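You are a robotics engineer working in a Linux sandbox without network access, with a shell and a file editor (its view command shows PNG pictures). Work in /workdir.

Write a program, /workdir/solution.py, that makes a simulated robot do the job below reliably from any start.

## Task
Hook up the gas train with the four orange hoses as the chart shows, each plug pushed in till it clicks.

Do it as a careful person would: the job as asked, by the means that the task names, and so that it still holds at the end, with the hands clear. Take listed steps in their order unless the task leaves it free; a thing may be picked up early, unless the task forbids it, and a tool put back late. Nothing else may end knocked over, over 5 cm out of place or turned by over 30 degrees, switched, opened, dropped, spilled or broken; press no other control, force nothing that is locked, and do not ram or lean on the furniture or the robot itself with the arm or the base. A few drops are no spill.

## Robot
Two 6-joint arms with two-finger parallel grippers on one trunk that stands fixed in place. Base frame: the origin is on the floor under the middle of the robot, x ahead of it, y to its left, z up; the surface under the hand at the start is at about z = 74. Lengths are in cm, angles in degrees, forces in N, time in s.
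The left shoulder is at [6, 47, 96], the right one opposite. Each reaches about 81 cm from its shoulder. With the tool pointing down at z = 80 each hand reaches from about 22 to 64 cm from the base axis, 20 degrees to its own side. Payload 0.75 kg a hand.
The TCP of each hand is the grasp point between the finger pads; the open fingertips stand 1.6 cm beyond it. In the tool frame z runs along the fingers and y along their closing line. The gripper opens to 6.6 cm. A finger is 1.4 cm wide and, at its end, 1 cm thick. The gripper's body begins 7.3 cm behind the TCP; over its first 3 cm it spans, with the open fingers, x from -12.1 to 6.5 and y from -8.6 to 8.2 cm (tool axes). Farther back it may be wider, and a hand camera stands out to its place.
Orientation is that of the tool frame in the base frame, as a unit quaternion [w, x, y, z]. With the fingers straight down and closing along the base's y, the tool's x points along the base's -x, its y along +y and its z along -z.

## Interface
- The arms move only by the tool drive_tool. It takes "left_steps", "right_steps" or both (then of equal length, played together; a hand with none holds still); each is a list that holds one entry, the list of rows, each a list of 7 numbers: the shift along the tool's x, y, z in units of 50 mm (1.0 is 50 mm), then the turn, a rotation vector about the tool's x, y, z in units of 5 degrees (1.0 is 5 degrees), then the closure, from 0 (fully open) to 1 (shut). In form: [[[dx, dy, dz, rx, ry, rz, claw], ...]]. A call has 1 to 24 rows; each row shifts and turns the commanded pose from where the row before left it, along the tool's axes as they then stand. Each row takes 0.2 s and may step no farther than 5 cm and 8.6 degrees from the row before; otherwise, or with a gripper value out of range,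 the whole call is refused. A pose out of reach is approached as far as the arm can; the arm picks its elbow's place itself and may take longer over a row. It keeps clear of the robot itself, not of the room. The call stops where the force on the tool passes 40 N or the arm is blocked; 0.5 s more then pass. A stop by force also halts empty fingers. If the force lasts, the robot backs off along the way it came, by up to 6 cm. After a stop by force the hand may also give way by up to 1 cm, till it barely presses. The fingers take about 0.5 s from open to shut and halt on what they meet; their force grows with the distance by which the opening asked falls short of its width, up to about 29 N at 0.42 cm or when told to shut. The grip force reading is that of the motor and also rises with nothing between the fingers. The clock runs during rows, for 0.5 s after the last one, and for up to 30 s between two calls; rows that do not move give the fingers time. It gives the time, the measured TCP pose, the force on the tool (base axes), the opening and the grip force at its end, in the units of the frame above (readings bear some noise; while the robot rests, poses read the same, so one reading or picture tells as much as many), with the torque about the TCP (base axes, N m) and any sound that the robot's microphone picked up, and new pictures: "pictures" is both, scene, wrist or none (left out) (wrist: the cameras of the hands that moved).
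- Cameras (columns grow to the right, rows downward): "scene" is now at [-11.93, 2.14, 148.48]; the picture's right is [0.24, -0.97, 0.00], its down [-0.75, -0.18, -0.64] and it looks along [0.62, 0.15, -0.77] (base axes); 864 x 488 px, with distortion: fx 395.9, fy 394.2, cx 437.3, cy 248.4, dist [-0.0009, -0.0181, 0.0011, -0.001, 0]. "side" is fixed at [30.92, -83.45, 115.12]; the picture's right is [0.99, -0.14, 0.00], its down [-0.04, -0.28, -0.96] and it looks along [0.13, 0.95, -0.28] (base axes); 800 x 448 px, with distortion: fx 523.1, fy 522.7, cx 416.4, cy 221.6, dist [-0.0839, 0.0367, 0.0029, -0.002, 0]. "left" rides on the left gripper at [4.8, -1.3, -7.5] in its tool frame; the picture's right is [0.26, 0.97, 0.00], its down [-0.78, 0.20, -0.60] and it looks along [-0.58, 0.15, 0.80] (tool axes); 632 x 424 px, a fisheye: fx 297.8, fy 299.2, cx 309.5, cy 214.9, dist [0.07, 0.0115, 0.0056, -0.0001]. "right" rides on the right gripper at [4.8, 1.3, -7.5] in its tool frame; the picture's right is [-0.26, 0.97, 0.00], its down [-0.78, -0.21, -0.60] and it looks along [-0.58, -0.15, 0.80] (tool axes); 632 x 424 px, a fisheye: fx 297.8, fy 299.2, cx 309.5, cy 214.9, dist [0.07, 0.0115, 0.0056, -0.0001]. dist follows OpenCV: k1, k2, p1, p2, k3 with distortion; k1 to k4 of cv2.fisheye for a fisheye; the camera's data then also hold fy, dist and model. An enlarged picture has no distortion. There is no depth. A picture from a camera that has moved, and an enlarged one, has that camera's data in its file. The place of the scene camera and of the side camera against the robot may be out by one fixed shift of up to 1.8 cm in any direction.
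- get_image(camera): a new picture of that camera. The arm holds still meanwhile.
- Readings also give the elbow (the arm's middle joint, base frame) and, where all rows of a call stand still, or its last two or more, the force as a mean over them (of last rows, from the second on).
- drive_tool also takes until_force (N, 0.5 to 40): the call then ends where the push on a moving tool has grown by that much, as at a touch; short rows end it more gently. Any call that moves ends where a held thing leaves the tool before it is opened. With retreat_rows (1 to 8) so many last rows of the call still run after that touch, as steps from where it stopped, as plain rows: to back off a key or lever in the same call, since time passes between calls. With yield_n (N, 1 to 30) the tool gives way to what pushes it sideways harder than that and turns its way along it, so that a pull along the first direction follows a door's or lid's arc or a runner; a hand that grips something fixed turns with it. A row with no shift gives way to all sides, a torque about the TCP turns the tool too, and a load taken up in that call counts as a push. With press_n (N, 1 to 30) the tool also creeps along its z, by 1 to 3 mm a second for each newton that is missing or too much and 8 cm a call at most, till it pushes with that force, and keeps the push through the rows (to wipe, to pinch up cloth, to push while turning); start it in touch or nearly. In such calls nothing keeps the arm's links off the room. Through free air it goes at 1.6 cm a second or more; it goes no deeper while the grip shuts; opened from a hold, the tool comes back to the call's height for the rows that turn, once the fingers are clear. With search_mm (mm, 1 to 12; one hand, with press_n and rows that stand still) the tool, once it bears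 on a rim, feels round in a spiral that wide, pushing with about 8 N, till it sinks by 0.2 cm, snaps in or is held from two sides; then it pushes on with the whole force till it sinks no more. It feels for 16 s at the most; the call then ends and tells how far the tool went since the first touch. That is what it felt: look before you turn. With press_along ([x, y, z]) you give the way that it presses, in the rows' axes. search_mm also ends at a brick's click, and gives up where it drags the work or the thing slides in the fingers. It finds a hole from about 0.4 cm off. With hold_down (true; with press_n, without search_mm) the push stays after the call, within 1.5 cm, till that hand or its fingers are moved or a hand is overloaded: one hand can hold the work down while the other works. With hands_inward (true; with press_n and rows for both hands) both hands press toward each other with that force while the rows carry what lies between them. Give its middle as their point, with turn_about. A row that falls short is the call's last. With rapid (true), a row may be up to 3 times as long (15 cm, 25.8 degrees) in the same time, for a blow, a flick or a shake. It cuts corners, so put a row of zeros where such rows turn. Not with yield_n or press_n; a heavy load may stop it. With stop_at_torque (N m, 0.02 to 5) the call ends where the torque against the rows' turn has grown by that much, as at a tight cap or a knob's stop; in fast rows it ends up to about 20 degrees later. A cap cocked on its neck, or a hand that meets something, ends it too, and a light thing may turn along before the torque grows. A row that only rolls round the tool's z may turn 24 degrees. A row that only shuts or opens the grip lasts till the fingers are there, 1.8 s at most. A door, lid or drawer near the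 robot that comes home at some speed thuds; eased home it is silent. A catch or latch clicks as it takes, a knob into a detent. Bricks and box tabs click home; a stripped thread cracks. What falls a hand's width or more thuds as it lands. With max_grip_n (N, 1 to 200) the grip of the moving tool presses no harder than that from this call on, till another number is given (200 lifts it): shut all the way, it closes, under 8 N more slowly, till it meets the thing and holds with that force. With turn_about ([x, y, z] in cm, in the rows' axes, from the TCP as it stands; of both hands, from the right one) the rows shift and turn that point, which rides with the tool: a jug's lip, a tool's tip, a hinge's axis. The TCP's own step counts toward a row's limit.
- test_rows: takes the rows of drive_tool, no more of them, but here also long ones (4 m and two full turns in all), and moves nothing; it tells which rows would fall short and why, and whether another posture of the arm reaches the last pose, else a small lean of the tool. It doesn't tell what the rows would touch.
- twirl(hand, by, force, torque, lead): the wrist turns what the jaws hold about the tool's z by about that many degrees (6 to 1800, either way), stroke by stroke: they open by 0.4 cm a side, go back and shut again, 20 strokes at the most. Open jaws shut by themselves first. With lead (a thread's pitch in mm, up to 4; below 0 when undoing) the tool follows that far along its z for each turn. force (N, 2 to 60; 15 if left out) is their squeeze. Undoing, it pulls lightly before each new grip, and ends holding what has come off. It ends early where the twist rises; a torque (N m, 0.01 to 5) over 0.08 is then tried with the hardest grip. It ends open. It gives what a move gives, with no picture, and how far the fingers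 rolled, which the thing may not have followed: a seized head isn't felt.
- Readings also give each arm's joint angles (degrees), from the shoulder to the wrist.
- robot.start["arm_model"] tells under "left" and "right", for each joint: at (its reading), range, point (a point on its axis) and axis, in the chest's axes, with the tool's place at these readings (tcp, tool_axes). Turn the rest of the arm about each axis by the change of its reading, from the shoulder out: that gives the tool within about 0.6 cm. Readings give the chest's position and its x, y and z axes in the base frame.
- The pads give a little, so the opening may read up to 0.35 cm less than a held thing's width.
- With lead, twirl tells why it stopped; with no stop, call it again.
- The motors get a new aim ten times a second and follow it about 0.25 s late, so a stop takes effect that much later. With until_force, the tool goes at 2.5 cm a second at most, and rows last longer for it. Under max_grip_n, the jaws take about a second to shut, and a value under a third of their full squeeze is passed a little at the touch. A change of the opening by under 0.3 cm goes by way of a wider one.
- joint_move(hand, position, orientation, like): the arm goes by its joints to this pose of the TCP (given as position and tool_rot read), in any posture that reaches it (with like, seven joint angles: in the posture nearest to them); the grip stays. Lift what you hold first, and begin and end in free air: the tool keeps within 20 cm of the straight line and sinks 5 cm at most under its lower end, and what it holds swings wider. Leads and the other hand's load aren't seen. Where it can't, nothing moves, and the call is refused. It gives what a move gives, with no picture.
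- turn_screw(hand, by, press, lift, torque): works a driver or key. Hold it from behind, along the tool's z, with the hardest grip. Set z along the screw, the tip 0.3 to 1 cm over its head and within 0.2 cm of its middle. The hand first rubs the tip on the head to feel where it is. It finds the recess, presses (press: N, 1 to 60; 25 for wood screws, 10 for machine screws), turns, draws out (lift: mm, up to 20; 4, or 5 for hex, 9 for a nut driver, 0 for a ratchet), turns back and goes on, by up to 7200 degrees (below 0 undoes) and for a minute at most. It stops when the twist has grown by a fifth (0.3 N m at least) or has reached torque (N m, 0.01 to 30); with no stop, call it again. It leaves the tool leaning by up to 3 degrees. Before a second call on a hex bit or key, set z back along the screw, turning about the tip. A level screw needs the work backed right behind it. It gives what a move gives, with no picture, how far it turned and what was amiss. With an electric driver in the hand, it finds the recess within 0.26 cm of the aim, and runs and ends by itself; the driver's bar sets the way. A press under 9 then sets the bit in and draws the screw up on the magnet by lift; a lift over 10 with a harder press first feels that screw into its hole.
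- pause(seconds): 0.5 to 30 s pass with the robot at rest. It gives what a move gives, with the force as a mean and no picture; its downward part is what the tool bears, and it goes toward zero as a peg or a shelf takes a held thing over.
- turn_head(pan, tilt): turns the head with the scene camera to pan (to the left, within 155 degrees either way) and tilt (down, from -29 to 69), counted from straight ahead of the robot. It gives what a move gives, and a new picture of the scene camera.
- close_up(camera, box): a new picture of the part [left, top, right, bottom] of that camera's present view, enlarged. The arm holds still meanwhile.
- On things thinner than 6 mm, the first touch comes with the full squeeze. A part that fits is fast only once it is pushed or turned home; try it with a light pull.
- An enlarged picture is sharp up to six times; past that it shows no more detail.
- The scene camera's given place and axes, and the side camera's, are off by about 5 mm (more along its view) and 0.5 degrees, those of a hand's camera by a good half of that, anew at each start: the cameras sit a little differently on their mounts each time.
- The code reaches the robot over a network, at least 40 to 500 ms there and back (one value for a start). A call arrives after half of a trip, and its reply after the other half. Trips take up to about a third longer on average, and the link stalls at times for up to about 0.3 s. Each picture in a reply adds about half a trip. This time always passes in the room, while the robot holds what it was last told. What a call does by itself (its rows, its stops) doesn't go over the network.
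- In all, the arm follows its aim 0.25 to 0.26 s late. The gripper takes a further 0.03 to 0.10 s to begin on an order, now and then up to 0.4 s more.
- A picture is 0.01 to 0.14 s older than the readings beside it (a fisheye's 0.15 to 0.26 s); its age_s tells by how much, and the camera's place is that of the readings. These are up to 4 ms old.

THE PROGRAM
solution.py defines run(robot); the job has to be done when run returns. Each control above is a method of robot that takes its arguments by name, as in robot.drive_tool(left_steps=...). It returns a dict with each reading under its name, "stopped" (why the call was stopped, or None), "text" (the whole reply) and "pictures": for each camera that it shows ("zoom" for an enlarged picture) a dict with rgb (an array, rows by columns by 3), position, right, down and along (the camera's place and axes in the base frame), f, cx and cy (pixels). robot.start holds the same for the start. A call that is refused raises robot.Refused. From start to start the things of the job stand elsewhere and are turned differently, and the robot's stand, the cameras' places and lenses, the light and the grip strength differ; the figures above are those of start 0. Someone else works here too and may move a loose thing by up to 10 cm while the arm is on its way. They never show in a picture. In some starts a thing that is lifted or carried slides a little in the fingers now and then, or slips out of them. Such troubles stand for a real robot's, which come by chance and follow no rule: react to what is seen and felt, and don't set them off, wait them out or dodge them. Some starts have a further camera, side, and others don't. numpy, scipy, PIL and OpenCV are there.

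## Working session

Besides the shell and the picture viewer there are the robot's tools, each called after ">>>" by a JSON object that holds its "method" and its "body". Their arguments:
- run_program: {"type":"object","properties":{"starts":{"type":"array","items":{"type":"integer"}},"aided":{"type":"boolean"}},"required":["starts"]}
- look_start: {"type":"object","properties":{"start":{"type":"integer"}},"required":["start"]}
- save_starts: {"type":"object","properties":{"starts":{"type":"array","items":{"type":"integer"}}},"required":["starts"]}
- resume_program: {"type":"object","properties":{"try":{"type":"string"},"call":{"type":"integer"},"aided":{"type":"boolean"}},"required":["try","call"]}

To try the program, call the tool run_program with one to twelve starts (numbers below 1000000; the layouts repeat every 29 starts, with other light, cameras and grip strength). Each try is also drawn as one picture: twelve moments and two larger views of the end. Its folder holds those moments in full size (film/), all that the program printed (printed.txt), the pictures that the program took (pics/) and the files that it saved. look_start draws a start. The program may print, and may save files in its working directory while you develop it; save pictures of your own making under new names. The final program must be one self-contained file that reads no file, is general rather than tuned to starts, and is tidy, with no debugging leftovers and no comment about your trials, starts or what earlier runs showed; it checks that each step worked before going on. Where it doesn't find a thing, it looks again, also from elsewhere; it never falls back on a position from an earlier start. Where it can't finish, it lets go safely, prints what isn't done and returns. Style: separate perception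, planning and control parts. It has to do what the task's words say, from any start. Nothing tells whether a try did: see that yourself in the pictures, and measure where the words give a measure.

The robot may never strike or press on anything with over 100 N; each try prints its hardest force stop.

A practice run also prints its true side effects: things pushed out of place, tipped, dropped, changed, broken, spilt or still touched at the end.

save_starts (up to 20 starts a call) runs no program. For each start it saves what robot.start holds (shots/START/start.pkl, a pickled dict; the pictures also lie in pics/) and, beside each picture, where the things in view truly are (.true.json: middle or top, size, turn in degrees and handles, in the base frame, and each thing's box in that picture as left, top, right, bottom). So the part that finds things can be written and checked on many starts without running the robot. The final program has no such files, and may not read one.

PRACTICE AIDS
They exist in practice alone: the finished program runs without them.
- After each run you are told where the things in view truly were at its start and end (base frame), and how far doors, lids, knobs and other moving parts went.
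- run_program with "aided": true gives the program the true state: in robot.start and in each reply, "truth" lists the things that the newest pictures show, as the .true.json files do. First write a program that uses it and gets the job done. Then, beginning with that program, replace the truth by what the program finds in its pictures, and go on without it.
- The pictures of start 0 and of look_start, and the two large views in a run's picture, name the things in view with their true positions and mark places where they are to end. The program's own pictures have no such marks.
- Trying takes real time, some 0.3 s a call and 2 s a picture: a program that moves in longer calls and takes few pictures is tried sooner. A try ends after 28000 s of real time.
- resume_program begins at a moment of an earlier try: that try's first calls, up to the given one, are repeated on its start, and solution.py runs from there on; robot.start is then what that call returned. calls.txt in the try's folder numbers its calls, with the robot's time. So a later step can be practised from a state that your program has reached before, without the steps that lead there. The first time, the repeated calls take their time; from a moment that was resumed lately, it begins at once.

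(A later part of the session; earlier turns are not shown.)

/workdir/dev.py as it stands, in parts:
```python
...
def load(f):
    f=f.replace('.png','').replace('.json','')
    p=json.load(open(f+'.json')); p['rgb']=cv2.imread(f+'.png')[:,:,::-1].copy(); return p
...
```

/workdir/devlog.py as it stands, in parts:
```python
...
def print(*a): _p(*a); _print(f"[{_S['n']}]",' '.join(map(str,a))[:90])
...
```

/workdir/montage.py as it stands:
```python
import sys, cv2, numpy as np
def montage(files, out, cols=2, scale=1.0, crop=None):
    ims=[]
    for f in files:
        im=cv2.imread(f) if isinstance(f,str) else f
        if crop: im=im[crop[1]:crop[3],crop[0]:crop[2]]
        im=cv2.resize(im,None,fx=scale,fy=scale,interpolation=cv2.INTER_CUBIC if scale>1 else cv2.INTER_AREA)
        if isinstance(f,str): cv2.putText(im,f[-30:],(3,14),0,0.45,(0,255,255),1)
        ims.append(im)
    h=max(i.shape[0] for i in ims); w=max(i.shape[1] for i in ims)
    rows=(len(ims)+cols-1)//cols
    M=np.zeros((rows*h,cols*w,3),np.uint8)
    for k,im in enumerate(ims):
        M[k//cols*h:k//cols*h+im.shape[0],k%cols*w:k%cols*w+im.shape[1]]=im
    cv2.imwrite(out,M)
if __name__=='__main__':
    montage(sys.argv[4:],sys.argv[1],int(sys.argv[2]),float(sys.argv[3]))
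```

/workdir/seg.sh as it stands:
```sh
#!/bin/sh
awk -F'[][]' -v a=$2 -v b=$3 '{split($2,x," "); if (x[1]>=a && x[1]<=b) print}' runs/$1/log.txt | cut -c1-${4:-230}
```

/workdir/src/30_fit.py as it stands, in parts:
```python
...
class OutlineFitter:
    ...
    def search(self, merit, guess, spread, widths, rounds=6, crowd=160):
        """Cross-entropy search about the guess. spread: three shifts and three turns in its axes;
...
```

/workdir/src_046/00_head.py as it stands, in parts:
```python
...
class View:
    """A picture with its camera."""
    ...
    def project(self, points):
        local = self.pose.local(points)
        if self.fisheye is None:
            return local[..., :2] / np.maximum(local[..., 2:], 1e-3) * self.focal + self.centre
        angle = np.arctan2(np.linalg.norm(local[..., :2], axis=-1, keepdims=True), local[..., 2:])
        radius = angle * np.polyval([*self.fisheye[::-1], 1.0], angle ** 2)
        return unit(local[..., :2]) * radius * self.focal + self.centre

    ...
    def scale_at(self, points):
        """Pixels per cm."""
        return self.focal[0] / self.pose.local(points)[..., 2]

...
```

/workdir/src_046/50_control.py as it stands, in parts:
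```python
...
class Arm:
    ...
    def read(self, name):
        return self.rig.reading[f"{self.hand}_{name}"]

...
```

View /workdir/runs/047_start352/film.png

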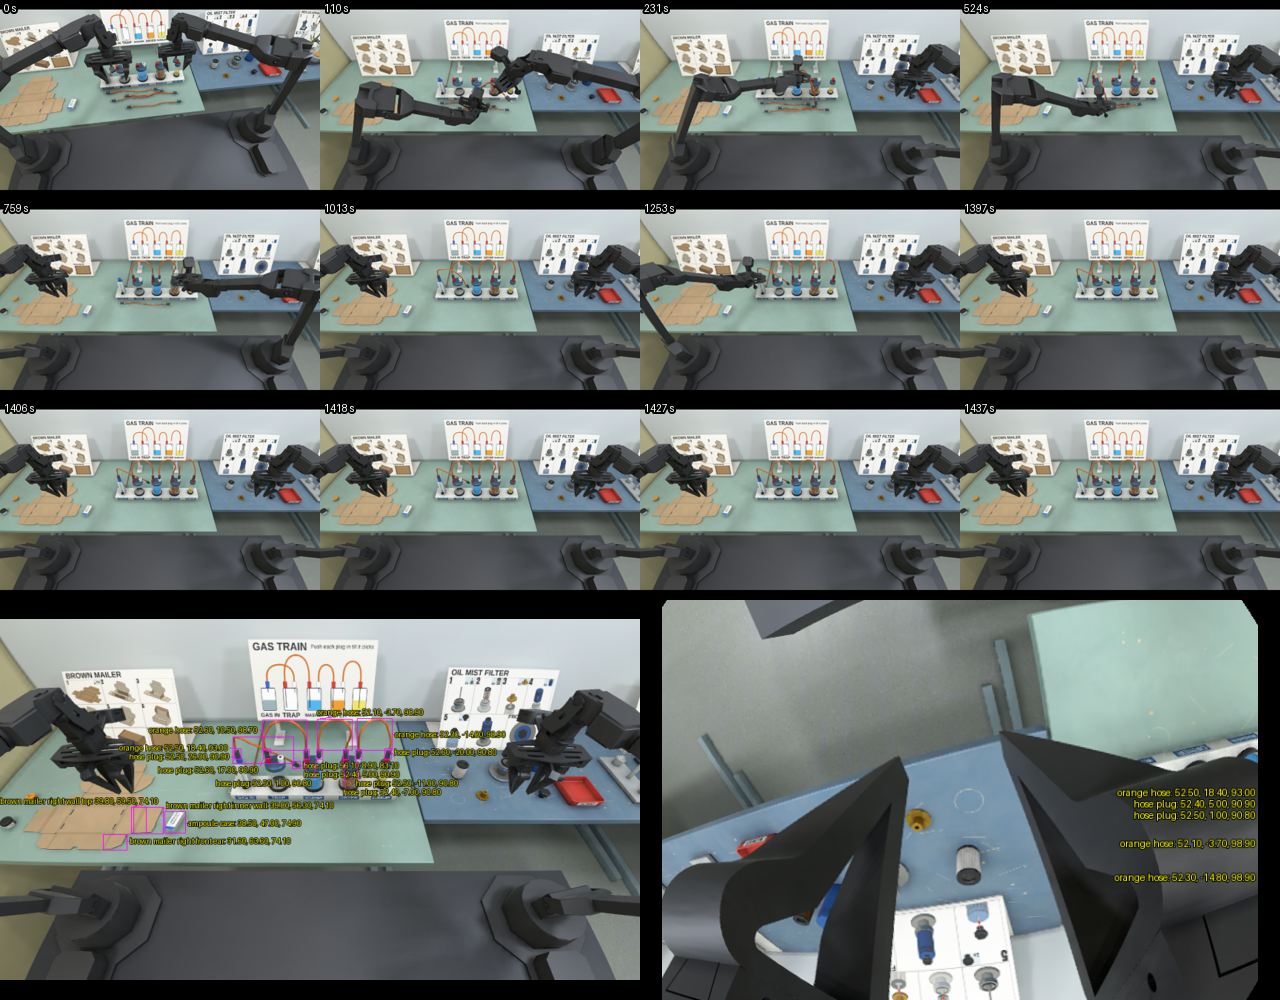

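```bash
cd /workdir && rm -f v/a.png && ./seg.sh 047_start352 372 436 190 | grep -v "refine\|Finder locate" | cut -c1-175; cat > /tmp/t6.py <<'EOF'
import sys; sys.path.insert(0,'/workdir')
from dev import *
d='runs/047_start352/pics/'
Z=[f for f in sorted(glob.glob(d+'*_zoom.png')) if json.load(open(f[:-4]+'.json'))['position'][2]>135]
print(len(Z),Z[7:10])
ims=[]
for f in Z[7:9]:
    v=View(load(f)); c=v.project(np.array([52.5,15,88.])); s=v.scale_at(np.array([52.5,15,88.]))
    x,y=c.astype(int); r=int(20*s); im=v.rgb[max(y-r,0):y+r,max(x-r,0):x+r,::-1]; ims.append(cv2.resize(im,None,fx=700/im.shape[1],fy=700/im.shape[1],interpolation=cv2.INTER_CUBIC))
montage(ims,'v/a.png',2,1.0)
EOF
python3 /tmp/t6.py
```

```text
[372   869s]     l [33.21  0.07 91.59] F[-1 -1  2] w4.98 q[ 81  44  82 -83  81 124] 
[373   869s] PlugFinder find [37.3   1.12 89.12] [ 0.14  0.19 -0.97] s0.48 d[-0.77  0.2  -0.63] 
[374   874s]     l [36.9   1.37 89.49] F[-3  7  2] w4.98 q[ 76  45  81 -79  75 116] 
[375   874s] PlugFinder find [38.06  0.78 88.99] [ 0.11  0.17 -0.98] s0.57 d[ 0.76 -0.34 -0.13] 
[376   880s]     l [37.68  0.77 89.68] F[-2  7  2] w4.98 q[ 75  45  78 -76  74 111] 
[377   880s] PlugFinder find [37.67  1.29 88.9 ] [ 0.13  0.19 -0.97] s0.57 d[-0.39  0.51 -0.09] 
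[378   885s]     l [37.29  0.95 89.22] F[-1  0  0] w4.98 q[ 75  45  78 -76  74 111] 
[379   885s] PlugFinder find [37.94  1.14 89.01] [ 0.13  0.22 -0.97] s0.57 d[ 0.27 -0.15  0.11] 
[380   890s]     l [37.56  1.11 89.66] F[-2  5  0] w4.98 q[ 75  45  78 -76  74 109] 
[381   890s] PlugFinder find [37.68  1.25 89.04] [ 0.13  0.2  -0.97] s0.58 d[-0.26  0.11  0.03] 
[382   896s]     l [37.66  1.04 89.76] F[-1  2  1] w1.58 q[ 75  45  78 -76  74 109] 
[383   896s] inspect_grip before [-0.22  0.   -0.1 ] after [-0.35  0.11 -0.11] [ 0. -0.] w1.58
[384   902s]     l [36.81  3.01 95.52] F[ 2 -8 -2] w1.51 q[ 73  31  84 -65  68 107] | r [29.67 -9.92 90.44] F[-1  1  3] w0.58 q[ 57   7 119   4  24  -7] 
[385   904s]     r [29.63 -9.98 90.28] F[-1  0  2] w3.42 q[ 57   7 119   4  24  -7] 
[386   908s]     r [ 27.82 -42.75 103.28] F[-1  1 -3] w3.42 q[ 10 -25 120   1  86  10] 
[386   908s] == plug_in [0, 5]
[387   913s]     l [47.53 23.58 96.56] F[ 3 -4 -2] w1.51 q[ 45   9 117 -82  42 112] 
[388   914s]     l [48.23 24.09 96.87] F[ 0 -2  2] w1.51 q[ 44   9 117 -84  41 113] 
[389   914s] PortFinder find [52.05 24.21 90.55] [-0.03 -0.03  1.  ] s0.73 d[ 0.34 -0.11 -0.03] 
[389   914s] sight nose(ahead,left,up) [-3.78  0.11  3.35] tilt [-2. -2.] held [-0.31  0.08 -0.06] [ 0. -0.]
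[390   919s]     l [51.06 24.39 95.01] F[-4  3  1] w1.51 q[ 41  15 114 -90  40 115] 
[391   919s] sight nose(ahead,left,up) [-0.94  0.31  1.5 ] tilt [-0.  0.] held [-0.31  0.06 -0.06] [-0. -0.]
[392   922s]     l [52.07 24.21 94.31] F[-5  3  1] w1.51 q[ 41  17 112 -91  40 116] 
[393   925s]     l [52.2  24.16 94.46] F[-4  2  1] w1.51 q[ 41  17 112 -91  39 117] 
[393   925s] FORCED blind
[394   927s]     l [52.18 24.21 94.3 ] F[-4  3  2] w1.51 q[ 41  17 112 -91  40 117] 
[394   927s] FORCED blind
[395   930s]     l [52.26 24.25 94.01] F[-4  3  0] w1.51 q[ 40  18 112 -92  40 117] 
[396   930s] sight nose(ahead,left,up) [0.22 0.02 0.53] tilt [1. 0.] held [-0.32  0.08 -0.06] [-0. -0.]
[396   930s] line_up ((0.22, 0.0), np.float64(0.5293810271666657))
[396   930s] == push_home [np.float64(0.5293810271666657)]
[397   933s]     l [52.26 24.32 93.11] F[-5  3  1] w1.51 q[ 40  19 112 -91  40 117] 
[398   935s]     l [52.28 24.31 92.88] F[-3  1  4] w1.5 q[ 40  19 112 -91  40 117] 
[399   936s]     l [52.29 24.31 92.84] F[-1  1  6] w1.5 q[ 40  19 112 -91  39 117] 
[400   937s]     l [52.32 24.31 92.63] F[0 0 5] w1.5 q[ 40  19 112 -91  39 117] 
[401   939s]     l [52.32 24.32 92.57] F[1 0 8] w1.5 q[ 40  19 112 -91  39 117] 
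[402   940s]     l [52.32 24.32 92.4 ] F[ 0  0 12] w1.5 q[ 40  20 112 -90  39 117] 
[403   941s]     l [52.31 24.32 92.02] F[ 4 -1  8] w1.5 q[ 40  20 112 -90  39 117] ['heard: snap']
[404   942s]     l [52.31 24.33 92.  ] F[ 3  1 13] w1.49 q[ 40  20 112 -90  39 117] 
[405   944s]     l [52.34 24.32 92.01] F[-6  4  2] w1.49 q[ 40  20 111 -89  39 116] 
[406   946s]     l [52.38 24.32 91.94] F[-4  3  0] w2.72 q[ 40  20 111 -89  39 116] 
[407   949s]     l [46.9  23.62 95.17] F[ 5 -4 -2] w2.72 q[ 47  11 118 -82  45 113] 
[408   954s]     l [ 27.44  42.68 103.47] F[-2 -1 -4] w2.72 q[ 11 -26 120   1  87  11] 
[410   955s] OPEN [2]
[410   955s] == finish_link [0, 2]
[410   955s] ARCH -84
[410   955s] == swing_forward [0, 'left', 40, -10]
[411   962s]     l [45.61 19.12 96.79] F[-3  6 -1] w2.72 q[ 56  29  84 -59  83 113] 
[412   964s]     l [46.81 19.52 96.22] F[ 1 -2  3] w2.72 q[ 54  30  85 -60  81 114] 
[413   964s] PlugFinder find [53.03 24.29 92.21] [ 0.05  0.04 -1.  ] s0.46 d[0.98 0.06 0.58] 
[413   964s] == take_plug [40]
[414   967s]     l [49.78 21.57 95.07] F[ 1 -1  1] w2.72 q[ 50  32  86 -64  77 114] 
[415   967s] PlugFinder find [52.95 24.38 92.  ] [ 0.07  0.06 -1.  ] s0.44 d[-0.08  0.09 -0.21] 
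[416   971s]     l [50.88 22.61 93.98] F[ 0 -1  2] w2.72 q[ 49  33  86 -65  76 115] 
[417   971s] PlugFinder find [52.88 24.4  91.9 ] [ 0.07  0.06 -1.  ] s0.46 d[-0.06  0.03 -0.11] 
[418   975s]     l [52.53 23.78 92.8 ] F[-1 -2  3] w2.72 q[ 46  34  86 -66  72 116] 
[419   975s] PlugFinder find [52.73 24.37 91.72] [-0.03 -0.05 -1.  ] s0.48 d[-0.16 -0.03 -0.18] 
[420   980s]     l [52.43 24.12 92.75] F[-5 -2  7] w1.59 q[ 46  34  86 -67  73 116] 
[421   982s]     l [52.24 24.08 92.65] F[-7 -3  7] w1.58 q[ 46  29  96 -73  64 117] 
[422   984s]     l [52.19 24.13 92.53] F[-9 -2  5] w1.55 q[ 44  25 104 -80  54 118] 
[423   986s]     l [52.19 24.14 92.53] F[-6  0  5] w1.55 q[ 44  25 104 -80  54 118] 
[424   988s]     l [52.13 24.18 92.36] F[-6 -1  5] w1.42 q[ 42  21 110 -89  44 120] 
[425   990s]     l [52.04 24.21 92.19] F[-11   2   6] w1.41 q[  39   18  116 -102   34  125] 
[426   992s]     l [52.   24.22 92.19] F[-6  0  6] w1.41 q[  38   18  116 -103   34  126] 
[427   994s]     l [51.91 24.32 91.96] F[-13   3   6] w1.41 q[  34   16  120 -121   25  136] 
[428   996s]     l [51.85 24.36 91.98] F[-1 -1  2] w1.41 q[  34   16  120 -122   24  137] 
[429   999s]     l [51.85 24.41 91.94] F[-2  0 15] w1.41 q[  34   15  120 -123   24  138] 
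[430  1001s]     l [51.83 24.4  91.97] F[-2  0  2] w1.4 q[  34   15  120 -122   24  137] 
[431  1002s]     l [51.9  24.32 92.06] F[1 0 2] w2.69 q[  34   15  120 -123   24  138] 
[432  1005s]     l [46.21 25.86 95.  ] F[ 6 -2 -2] w2.69 q[  38    3  130 -111   26  128] 
[433  1011s]     l [ 27.49  42.61 103.64] F[-4 -1 -2] w2.69 q[ 11 -26 120   1  87  11] 
[435  1013s] OPEN [2]
[435  1013s] == finish_link [0, 2]
[435  1013s] ARCH -87
[435  1013s] == swing_forward [0, 'left', 40, -10]
[436  1020s]     l [45.72 19.25 96.73] F[-3  6  0] w2.69 q[ 56  30  85 -59  83 113] 
32 ['runs/047_start352/pics/460_zoom.png', 'runs/047_start352/pics/486_zoom.png', 'runs/047_start352/pics/512_zoom.png']
```

View /workdir/v/a.png

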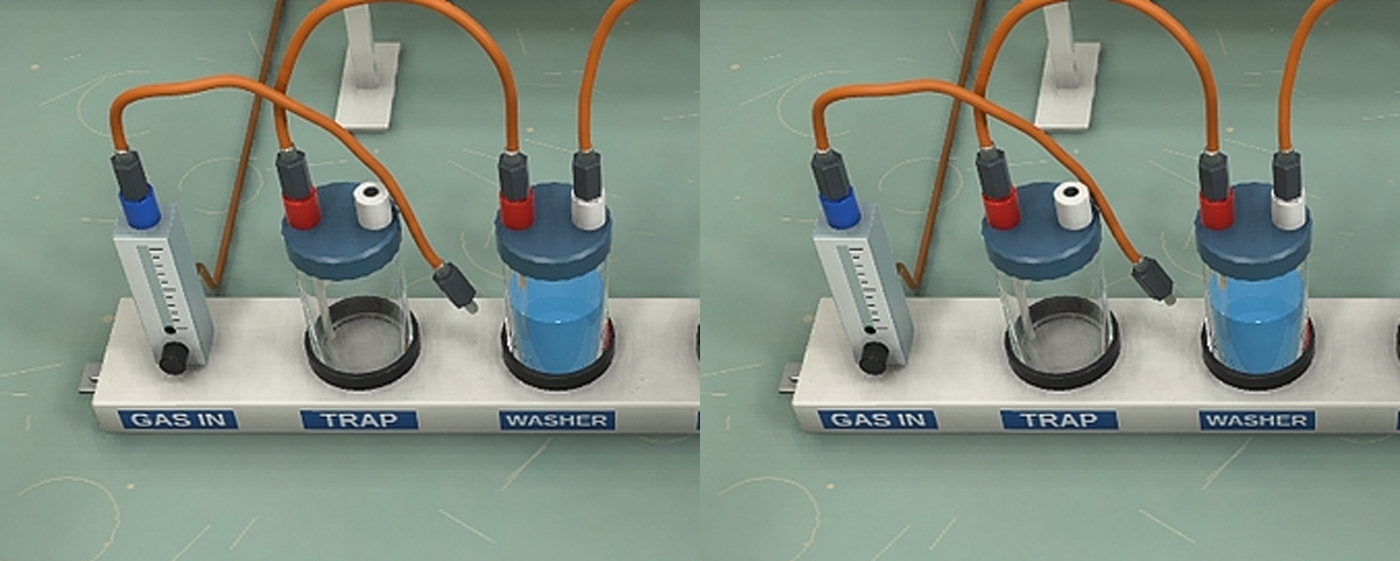

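```bash
cd /workdir && cat x_unplug.py | head -40; grep -l "pop" runs/*/log.txt | head; grep -h "pop" runs/*/log.txt | cut -c1-220 | head; cat > t_arches.py <<'EOF'
import re,glob,numpy as np
R=[]
for f in sorted(glob.glob('runs/0[34]*/log.txt')):
    if int(f[5:8])<36: continue
    L=open(f).read().split('\n'); plan=None
    for i,l in enumerate(L):
        m=re.search(r'PLAN \((\d), (\d)\) (\w+) heading (\S+) arch (\S+) .*long (\S+) hd \S+ tip (\S+) lean (\S+)',l)
        if m: plan=m.groups(); w=None; hd=None
        if plan and 'inspect_grip' in l: w=float(re.search(r' w(\S+)',l).group(1))
        if plan and '== plug_in' in l: hd=l
        m=re.search(r'ARCH (\S+)',l)
        if m and plan and w:
            s=1 if plan[2]=='right' else -1
            a=(s*float(m.group(1)))%360
            R.append((a,a-s*float(plan[4]),s*float(plan[4]),w,f[5:17],plan[0]+plan[1],plan[2],plan[5:])); plan=None
R.sort()
for r in R[:22]: print(*r)
A=np.array([r[:4] for r in R]); print(len(A),np.percentile(A[:,0],[1,5,10,25,50,75,90,95,99]),np.percentile(A[:,1],[1,5,10,25,50,75,90,95,99]))
for p in sorted(set(A[:,2])): k=A[:,2]==p; print(p,k.sum(),np.percentile(A[k,0],[0,10,50,90,100]))
for lo,hi in((1.3,1.42),(1.42,1.48),(1.48,1.54),(1.54,1.7)): k=(A[:,3]>=lo)&(A[:,3]<hi); print(lo,k.sum(),np.percentile(A[k,1],[0,10,50,90,100]))
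EOF
python3 t_arches.py
```

```text
_fl=Job.finish_link; _cnt=[0]
def _forced(self,view,first,second):
    _cnt[0]+=1
    if _cnt[0]==2: self.tried[first]=['take']*7
    return _fl(self,view,first,second)
Job.finish_link=_forced
runs/032_start13/log.txt
runs/032_start15/log.txt
runs/032_start16/log.txt
runs/035_start25/log.txt
runs/040_start245/log.txt
runs/043_start323/log.txt
[184   408s]     l [51.08 17.3  95.94] F[ 0  0 -5] w1.39 q[ 52  31  84 -66  68 105] ['heard: pop']
[ 86   182s]     l [51.15  4.51 94.51] F[ 3 -4 -7] w1.39 q[ 55  35  80 -70  43  87] ['heard: pop']
[165   359s]     r [45.55 -4.24 97.31] F[-1 -1 -1] w1.37 q[ 61  27  88 -72  46  96] ['heard: pop']
[ 63   121s]     r [48.16 -0.64 95.38] F[ 0  0 -2] w1.46 q[ 60  34  84 -86  41 106] ['heard: pop']
[511  1225s]     l [46.56 13.19 92.88] F[-3  8  1] w2.75 q[ 60  52  61 -70  99 139] ['heard: pop']
[ 67   153s]     r [53.06  6.15 96.71] F[ 2  4 -2] w1.48 q[ 57  48  54 -61  36  74] ['heard: pop']
81.0 -51.0 132.0 1.56 043_start323 13 right ('23.5', '0', '0')
84.0 -36.0 120.0 1.58 047_start352 02 left ('25.5', '15', '-20')
87.0 -33.0 120.0 1.56 046_start346 02 left ('25.5', '0', '-8')
87.0 -33.0 120.0 1.6 046_start342 02 left ('21.5', '0', '-8')
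90.0 -42.0 132.0 1.5 044_start322 45 left ('23.5', '0', '0')
90.0 -30.0 120.0 1.37 047_start351 02 left ('25.5', '15', '-20')
93.0 -39.0 132.0 1.5 045_start322 45 left ('23.5', '0', '0')
93.0 -39.0 132.0 1.57 043_start329 67 right ('23.5', '0', '0')
93.0 -32.0 125.0 1.54 043_start325 02 left ('23.5', '0', '0')
93.0 -27.0 120.0 1.57 042_start217 67 right ('23.5', '30', '0')
96.0 -29.0 125.0 1.56 046_start349 67 right ('23.5', '0', '0')
96.0 -24.0 120.0 1.54 045_start341 02 left ('25.5', '0', '-20')
96.0 -24.0 120.0 1.56 043_start320 02 left ('23.5', '0', '-8')
99.0 -33.0 132.0 1.37 045_start340 45 left ('23.5', '0', '0')
99.0 -26.0 125.0 1.55 046_start348 02 left ('23.5', '0', '0')
102.0 -30.0 132.0 1.51 047_start351 45 left ('23.5', '0', '0')
102.0 -30.0 132.0 1.53 043_start322 45 left ('23.5', '0', '0')
102.0 -28.0 130.0 1.59 042_start252 67 right ('23.5', '0', '-13')
102.0 -23.0 125.0 1.39 047_start351 67 right ('25.5', '0', '-13')
102.0 -23.0 125.0 1.41 045_start334 67 right ('21.5', '0', '0')
102.0 -23.0 125.0 1.57 045_start337 67 right ('23.5', '0', '0')
102.0 -18.0 120.0 1.54 043_start326 02 left ('25.5', '0', '-20')
185 [ 86.52  93.6  102.   111.   120.   150.   162.   168.   177.  ] [-39.48 -30.   -24.6  -17.    -8.    21.    32.2   37.6   45.  ]
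120.0 36 [ 84.   91.5 109.5 148.5 162. ]
125.0 35 [ 93.  102.  111.  157.8 177. ]
130.0 33 [102.  111.6 126.  163.2 171. ]
132.0 81 [ 81. 108. 132. 165. 177.]
1.3 34 [-33.  -22.4  -4.   21.   31. ]
1.42 8 [-14.   -2.8  18.5  38.9  41. ]
1.48 43 [-42.  -26.6   0.   36.   45. ]
1.54 100 [-51.  -25.1 -11.5  31.2  52. ]
```

```bash
cd /workdir && ./seg.sh 047_start334 338 400 200 | grep -v "refine\|snap_to" | cut -c1-190 | head -70
```

```text
[338   730s] OPEN [0, 2]
[338   730s] == begin_link []
[338   730s] find_hoses [([[44.5, -1.5], [44.0, 29.1]], 0.09), ([[47.5, 19.1]], 0.51), ([[46.8, 24.3]], 1.0)]
[338   730s] PLAN (0, 2) left heading 5 arch -120.0 pinch [44.25  2.   74.37] long 25.5 hd 100 tip 15 lean -26 open 1.9 cpu 1.4
[338   730s] == pinch_hose []
[339   739s]     r [38.02 -7.95 90.33] F[-3 -5  0] w1.89 q[ 53  18 102 -11  32 -41] 
[340   740s]     r [38.72 -6.95 88.19] F[-4 -6  1] w1.89 q[ 53  22 100 -12  30 -41] 
[341   740s] MATCH (np.float64(0.0), array([ 0.94, -2.53,  0.  ]), 0)
[342   743s]     r [41.18 -3.44 82.98] F[-4 -5  1] w1.89 q[ 53  34  91 -12  27 -41] 
[344   744s]     r [43.54 -2.06 78.83] F[-5 -6  2] w1.89 q[ 52  43  84 -13  24 -41] 
[346   746s]     r [44.44 -1.65 77.45] F[-5 -6  2] w1.89 q[ 52  46  81 -14  24 -40] 
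[347   746s] == touch_bench []
[348   747s]     r [44.57 -1.52 76.67] F[-5 -6  2] w1.89 q[ 52  47  80 -14  24 -40] 
[349   748s]     r [44.78 -1.21 76.24] F[-5 -7  2] w1.89 q[ 52  48  79 -14  24 -40] 
[350   749s]     r [44.95 -1.   75.9 ] F[-5 -7  2] w1.89 q[ 52  49  78 -14  24 -40] 
[351   750s]     r [45.05 -0.91 75.83] F[ -8 -10   7] w1.87 q[ 52  49  78 -14  24 -40] 
[352   751s]     r [45.08 -0.88 75.83] F[-4 -4  3] w1.91 q[ 52  49  78 -14  24 -40] 
[353   752s]     r [45.08 -0.87 75.83] F[ -7 -10   6] w1.91 q[ 52  49  78 -14  24 -40] 
[354   754s]     r [45.12 -0.73 75.77] F[-2 -3  3] w0.02 q[ 52  49  78 -14  24 -40] 
[355   756s]     r [43.59 -2.42 78.36] F[ 5  6 -4] w0.02 q[ 52  43  85 -14  24 -39] 
[355   756s] Setback: the fingers did not close well on one hose
[355   756s] == recover [1]
[356   758s]     r [43.6  -2.4  78.39] F[-1 -2  0] w2.69 q[ 52  43  85 -14  24 -39] 
[357   760s]     r [41.04 -4.63 84.65] F[ 6  6 -3] w2.69 q[ 53  31  94 -14  27 -39] 
[358   766s]     r [ 27.98 -42.77 103.41] F[ 0  1 -3] w2.69 q[ 10 -25 119   1  87   9] 
[359   766s]     r [ 28.02 -43.13 103.55] F[2 0 1] w2.69 q[ 10 -25 119   0  87  10] 
[361   768s] OPEN [0, 2]
[361   768s] == begin_link []
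[361   768s] find_hoses [([[43.9, 28.6], [44.4, -2.0]], 0.1), ([[47.3, 19.2]], 0.74)]
[361   768s] PLAN (0, 2) left heading 5 arch -120.0 pinch [44.02  1.94 74.37] long 25.5 hd 101 tip 15 lean -26 open 1.9 cpu 1.2
[361   768s] == pinch_hose []
[362   776s]     r [37.66 -9.02 89.34] F[-4 -6  0] w1.9 q[ 52  18 104 -10  31 -44] 
[363   777s]     r [38.33 -7.98 87.24] F[-4 -6  0] w1.9 q[ 52  22 102 -11  29 -44] 
[364   777s] MATCH (np.float64(0.02), array([ 0.84, -2.52,  0.  ]), 0)
[365   779s]     r [41.14 -4.12 82.77] F[-4 -6  2] w1.9 q[ 52  33  93 -12  25 -43] 
[367   781s]     r [42.98 -1.9  78.81] F[-6 -6  2] w1.9 q[ 52  42  85 -12  24 -43] 
[369   783s]     r [44.05 -1.72 77.31] F[-5 -5  1] w1.9 q[ 51  45  82 -11  24 -44] 
[370   783s] == touch_bench []
[371   784s]     r [44.41 -1.33 76.75] F[-5 -5  3] w1.9 q[ 51  47  80 -11  24 -44] 
[372   785s]     r [44.46 -1.28 76.3 ] F[-6 -6  2] w1.9 q[ 51  48  80 -11  24 -44] 
[373   786s]     r [44.64 -1.12 75.95] F[-5 -6  1] w1.9 q[ 51  48  79 -11  24 -44] 
[374   787s]     r [44.91 -0.82 75.79] F[-8 -8  6] w1.87 q[ 51  49  78 -11  24 -44] 
[375   788s]     r [44.95 -0.8  75.79] F[-13 -14  14] w1.94 q[ 51  49  78 -11  24 -44] 
[376   789s]     r [44.95 -0.75 75.78] F[-8 -8  6] w1.91 q[ 51  49  78 -10  24 -45] 
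[377   790s]     r [44.96 -0.75 75.78] F[-9 -9  8] w1.91 q[ 51  49  78 -10  24 -45] 
[378   792s]     r [45.05 -0.74 75.49] F[-4 -6  5] w0.52 q[ 51  50  78 -11  24 -44] 
[379   794s]     r [43.73 -2.55 78.06] F[ 6  6 -4] w0.52 q[ 51  43  85 -12  23 -44] 
[379   794s] == hand_over []
[380   799s]     r [ 33.32  -5.45 104.29] F[-4 -6 -2] w0.02 q[ 55  12  80   4  65 -17] ['heard: thud', 'stopped in row 23 (right hand): the held thing left the tool; the commanded pose is no
[380   799s] Setback: stopped in row 23 (right hand): the held thing left the tool; the commanded pose is now the measured one
[380   799s] == recover [1]
[381   801s]     r [ 33.36  -5.38 104.29] F[-1  0  0] w2.7 q[ 55  12  80   4  65 -17] 
[382   802s]     r [ 32.29  -7.66 109.75] F[ 0  1 -3] w2.7 q[ 54   8  75   4  75 -17] 
[383   807s]     r [ 28.59 -42.51 103.64] F[4 1 2] w2.7 q[ 10 -24 119   2  86   9] 
[384   807s]     r [ 28.17 -43.04 103.67] F[4 0 2] w2.7 q[ 10 -25 119   0  87  10] 
[386   808s] OPEN [0, 2]
[386   808s] == begin_link []
[386   808s] find_hoses [([[28.1, -17.7], [36.4, 11.7]], 0.09)]
[386   808s] PLAN (0, 2) left heading 5 arch -120.0 pinch [ 29.14 -12.3   74.37] long 23.5 hd 89 tip 0 lean 0 open 2.8 cpu 0.9
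[386   808s] == pinch_hose []
[387   816s]     r [ 27.88 -18.58  91.41] F[-3 -4 -1] w2.8 q[ 52   7 110   0  64 -36] 
[388   817s]     r [ 28.15 -18.07  89.37] F[1 0 3] w2.8 q[ 53   9 111   0  60 -36] 
[389   817s] MATCH (np.float64(0.0), array([ 1.5 , -2.61,  0.  ]), 0)
[390   819s]     r [ 30.44 -14.94  83.53] F[0 0 2] w2.8 q[ 53  22 106   0  53 -36] 
[392   821s]     r [ 30.58 -14.79  78.94] F[2 1 2] w2.8 q[ 53  27 107   0  45 -36] 
[394   822s]     r [ 30.36 -14.85  77.17] F[0 2 1] w2.8 q[ 53  30 108   0  43 -36] 
[395   822s] == touch_bench []
[396   824s]     r [ 30.49 -14.94  76.4 ] F[1 0 2] w2.8 q[ 52  31 108   0  42 -37] 
[397   825s]     r [ 30.45 -15.01  75.93] F[ 0 -1  2] w2.8 q[ 52  31 108   0  41 -37] 
[398   826s]     r [ 30.43 -15.06  75.56] F[-1 -1  6] w2.8 q[ 52  32 108   0  41 -37] 
```

```bash
cd /workdir && awk '/def unplug/,/^    def [a-t]/' runs/035_start25/solution.py | head -40; for r in 035_start25:56:66 032_start13:178:186 032_start16:158:167; do IFS=: read a b c <<< "$r"; echo $a; ./seg.sh $a $b $c 150 | grep -v "Finder"; done; grep -B12 "pop" runs/043_start323/log.txt | grep -v Finder | cut -c1-150; grep Setback runs/045_start334/log.txt | cut -c1-120
```

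```text
035_start25
[ 56   111s]     r [47.43 -1.22 91.81] F[ 2  1 27] w1.52 q[ 60  36  85 -83  40 106] 
[ 57   114s]     r [47.37 -1.09 91.76] F[-6 -6  4] w1.52 q[ 60  36  85 -83  40 106] 
[ 58   115s]     r [47.36 -1.08 91.77] F[-3 -2 -2] w1.52 q[ 60  36  85 -83  40 106] 
[ 59   116s]     r [47.34 -1.06 91.77] F[-5 -6 -7] w1.52 q[ 60  36  85 -83  40 106] 
[ 60   118s]     r [47.31 -1.06 91.82] F[-4 -6 -8] w1.52 q[ 60  36  85 -83  40 106] 
[ 61   119s]     r [47.31 -1.02 91.94] F[-6 -4 -9] w1.52 q[ 60  36  85 -84  41 106] 
[ 62   120s]     r [47.31 -0.96 92.03] F[ -6  -5 -11] w1.52 q[ 60  36  85 -84  41 105] 
[ 63   121s]     r [48.16 -0.64 95.38] F[ 0  0 -2] w1.46 q[ 60  34  84 -86  41 106] ['heard: pop']
[ 64   123s]     r [47.69 -1.07 94.23] F[3 3 0] w1.45 q[ 60  34  85 -84  41 105] 
[ 65   126s]     r [47.19 -1.03 94.23] F[-1 -3  1] w1.45 q[ 60  34  86 -84  41 106] 
[ 66   126s] sight nose(ahead,left,up) [0.11 0.09 1.15] tilt [-0. -1.] held [-0.24  0.19 -0.25] [-2. -0.]
032_start13
[178   391s]     l [51.23 16.55 91.1 ] F[0 0 3] w2.72 q[ 51  35  84 -64  64 108] 
[180   397s]     l [51.14 17.15 90.59] F[-3  1  3] w2.72 q[ 52  36  87 -69  64 114] 
[182   403s]     l [51.18 17.16 90.56] F[-3  1  2] w1.5 q[ 52  36  87 -70  64 114] 
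[183   406s]     l [51.   16.99 91.5 ] F[  6  -9 -14] w1.39 q[ 52  35  86 -66  65 108] 
[183   406s] Setback: a hose had to be taken off again
[183   406s] == recover [1]
[184   408s]     l [51.08 17.3  95.94] F[ 0  0 -5] w1.39 q[ 52  31  84 -66  68 105] ['heard: pop']
[185   414s]     l [30.9  15.99 99.34] F[-1  6 -1] w1.39 q[ 74  15 100 -51  87 100] 
[186   419s]     l [34.05  4.73 97.55] F[-5  8 -2] w1.39 q[ 60  35  55 -10  94  -7] 
032_start16
[159   344s]     r [45.04 -3.76 92.87] F[-4 -6  1] w2.68 q[ 62  32  93 -88  46 115] 
[161   349s]     r [45.38 -4.25 92.37] F[-3 -6  1] w2.68 q[ 61  31  93 -82  44 110] 
[163   354s]     r [45.45 -4.12 92.47] F[-4 -6  2] w1.36 q[ 61  31  92 -82  44 109] 
[164   358s]     r [45.45 -4.26 92.75] F[ 11  11 -21] w1.37 q[ 61  31  90 -75  44 100] 
[164   358s] Setback: a hose had to be taken off again
[164   358s] == recover [1]
[165   359s]     r [45.55 -4.24 97.31] F[-1 -1 -1] w1.37 q[ 61  27  88 -72  46  96] ['heard: pop']
[166   365s]     r [26.97 -5.24 98.28] F[-1 -8 -1] w1.36 q[ 83  19  94 -54  72  80] 
[167   370s]     r [29.4  -2.55 98.03] F[-4 -9 -2] w1.36 q[ 64  30  61  -4  88 -21] 
[ 55   133s]     r [52.06  5.31 91.52] F[ 1  0 19] w1.55 q[ 57  50  56 -58  38  74] 
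[ 56   134s]     r [52.06  5.3  91.5 ] F[ 8 10 21] w1.55 q[ 57  50  56 -59  38  75] 
[ 57   136s]     r [52.05  5.29 91.49] F[ 2  0 21] w1.55 q[ 57  50  57 -58  38  74] 
[ 58   137s]     r [52.06  5.3  91.49] F[ 4  7 25] w1.55 q[ 57  50  57 -58  38  74] 
[ 59   138s]     r [52.06  5.29 91.47] F[ 6  6 26] w1.55 q[ 57  50  57 -58  38  74] 
[ 60   142s]     r [52.08  5.3  91.51] F[ -8 -10   3] w1.55 q[ 57  50  56 -57  38  74] 
[ 61   144s]     r [52.07  5.31 91.52] F[-7 -9  0] w1.55 q[ 57  50  56 -57  38  73] 
[ 62   145s]     r [52.07  5.31 91.53] F[-10 -13  -4] w1.55 q[ 57  50  56 -57  38  73] 
[ 63   147s]     r [52.19  5.38 91.7 ] F[-3 -3 -8] w1.55 q[ 57  50  56 -58  38  74] 
[ 64   148s]     r [52.27  5.41 91.78] F[ -4  -3 -10] w1.56 q[ 57  50  56 -58  38  74] 
[ 65   150s]     r [52.27  5.42 91.82] F[ -8  -9 -11] w1.56 q[ 57  50  56 -58  38  73] 
[ 66   151s]     r [52.45  5.51 92.25] F[ -6  -6 -11] w1.56 q[ 57  50  56 -59  37  73] 
[ 67   153s]     r [53.06  6.15 96.71] F[ 2  4 -2] w1.48 q[ 57  48  54 -61  36  74] ['heard: pop']
[389   773s] Setback: the hose is no longer where it lay
```

```bash
cd /workdir && cat > /tmp/t7.py <<'EOF'
import re,glob,numpy as np,collections
G=collections.defaultdict(list)
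for f in sorted(glob.glob('runs/04[3-7]*/log.txt')):
    T=open(f).read(); m=re.search(r'PortFinder find \[\s*(\S+)',T)
    if not m: continue
    rx=min((42.5,47.5,52.5),key=lambda x:abs(x-float(m.group(1))))
    for m in re.finditer(r'PLAN \((\d), (\d)\) (\w+) .*pinch \[\s*(\S+)\s+(\S+)\s+\S+\] long (\S+) hd (\S+) tip (\S+) lean (\S+)',T):
        s=1 if m.group(3)=='right' else -1
        G[rx,abs(int(m.group(9)))].append((round(float(m.group(4))),round(s*float(m.group(5)))))
for k in sorted(G):
    A=np.array(G[k]); print(k,len(A),'x',np.percentile(A[:,0],[0,25,50,75,100]),'y',np.percentile(A[:,1],[0,50,100]), sorted(G[k]) if k[1]>=20 and len(A)<16 else '')
EOF
python3 /tmp/t7.py
```

```text
(42.5, 0) 2 x [29.   29.25 29.5  29.75 30.  ] y [5.  5.5 6. ] 
(42.5, 8) 2 x [31.   31.25 31.5  31.75 32.  ] y [-4.  7. 18.] 
(42.5, 20) 5 x [22. 22. 22. 22. 24.] y [ 8.  8. 15.] [(22, 8), (22, 8), (22, 8), (22, 15), (24, 15)]
(42.5, 26) 1 x [22. 22. 22. 22. 22.] y [8. 8. 8.] [(22, 8)]
(47.5, 0) 20 x [30. 31. 33. 34. 36.] y [ 1.  13.5 29. ] 
(47.5, 8) 11 x [28.  29.5 33.  36.5 37. ] y [-13.  11.  24.] 
(47.5, 13) 15 x [25.  25.5 36.  38.  39. ] y [-4.  8. 20.] 
(47.5, 20) 2 x [24. 28. 32. 36. 40.] y [ 4.  12.5 21. ] [(24, 4), (40, 21)]
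(47.5, 26) 3 x [21.  30.5 40.  40.  40. ] y [-8. -7.  5.] [(21, 5), (40, -8), (40, -7)]
(52.5, 0) 71 x [29.  32.  35.  37.5 41. ] y [-9. 11. 23.] 
(52.5, 8) 39 x [28. 38. 40. 41. 44.] y [-4.  8. 30.] 
(52.5, 13) 28 x [26.   40.   41.   42.25 44.  ] y [-18.  12.  22.] 
(52.5, 20) 17 x [27. 41. 42. 43. 46.] y [-11.   1.  19.] 
(52.5, 26) 5 x [44. 44. 44. 44. 44.] y [-2. -2.  0.] [(44, -2), (44, -2), (44, -2), (44, -2), (44, 0)]
```

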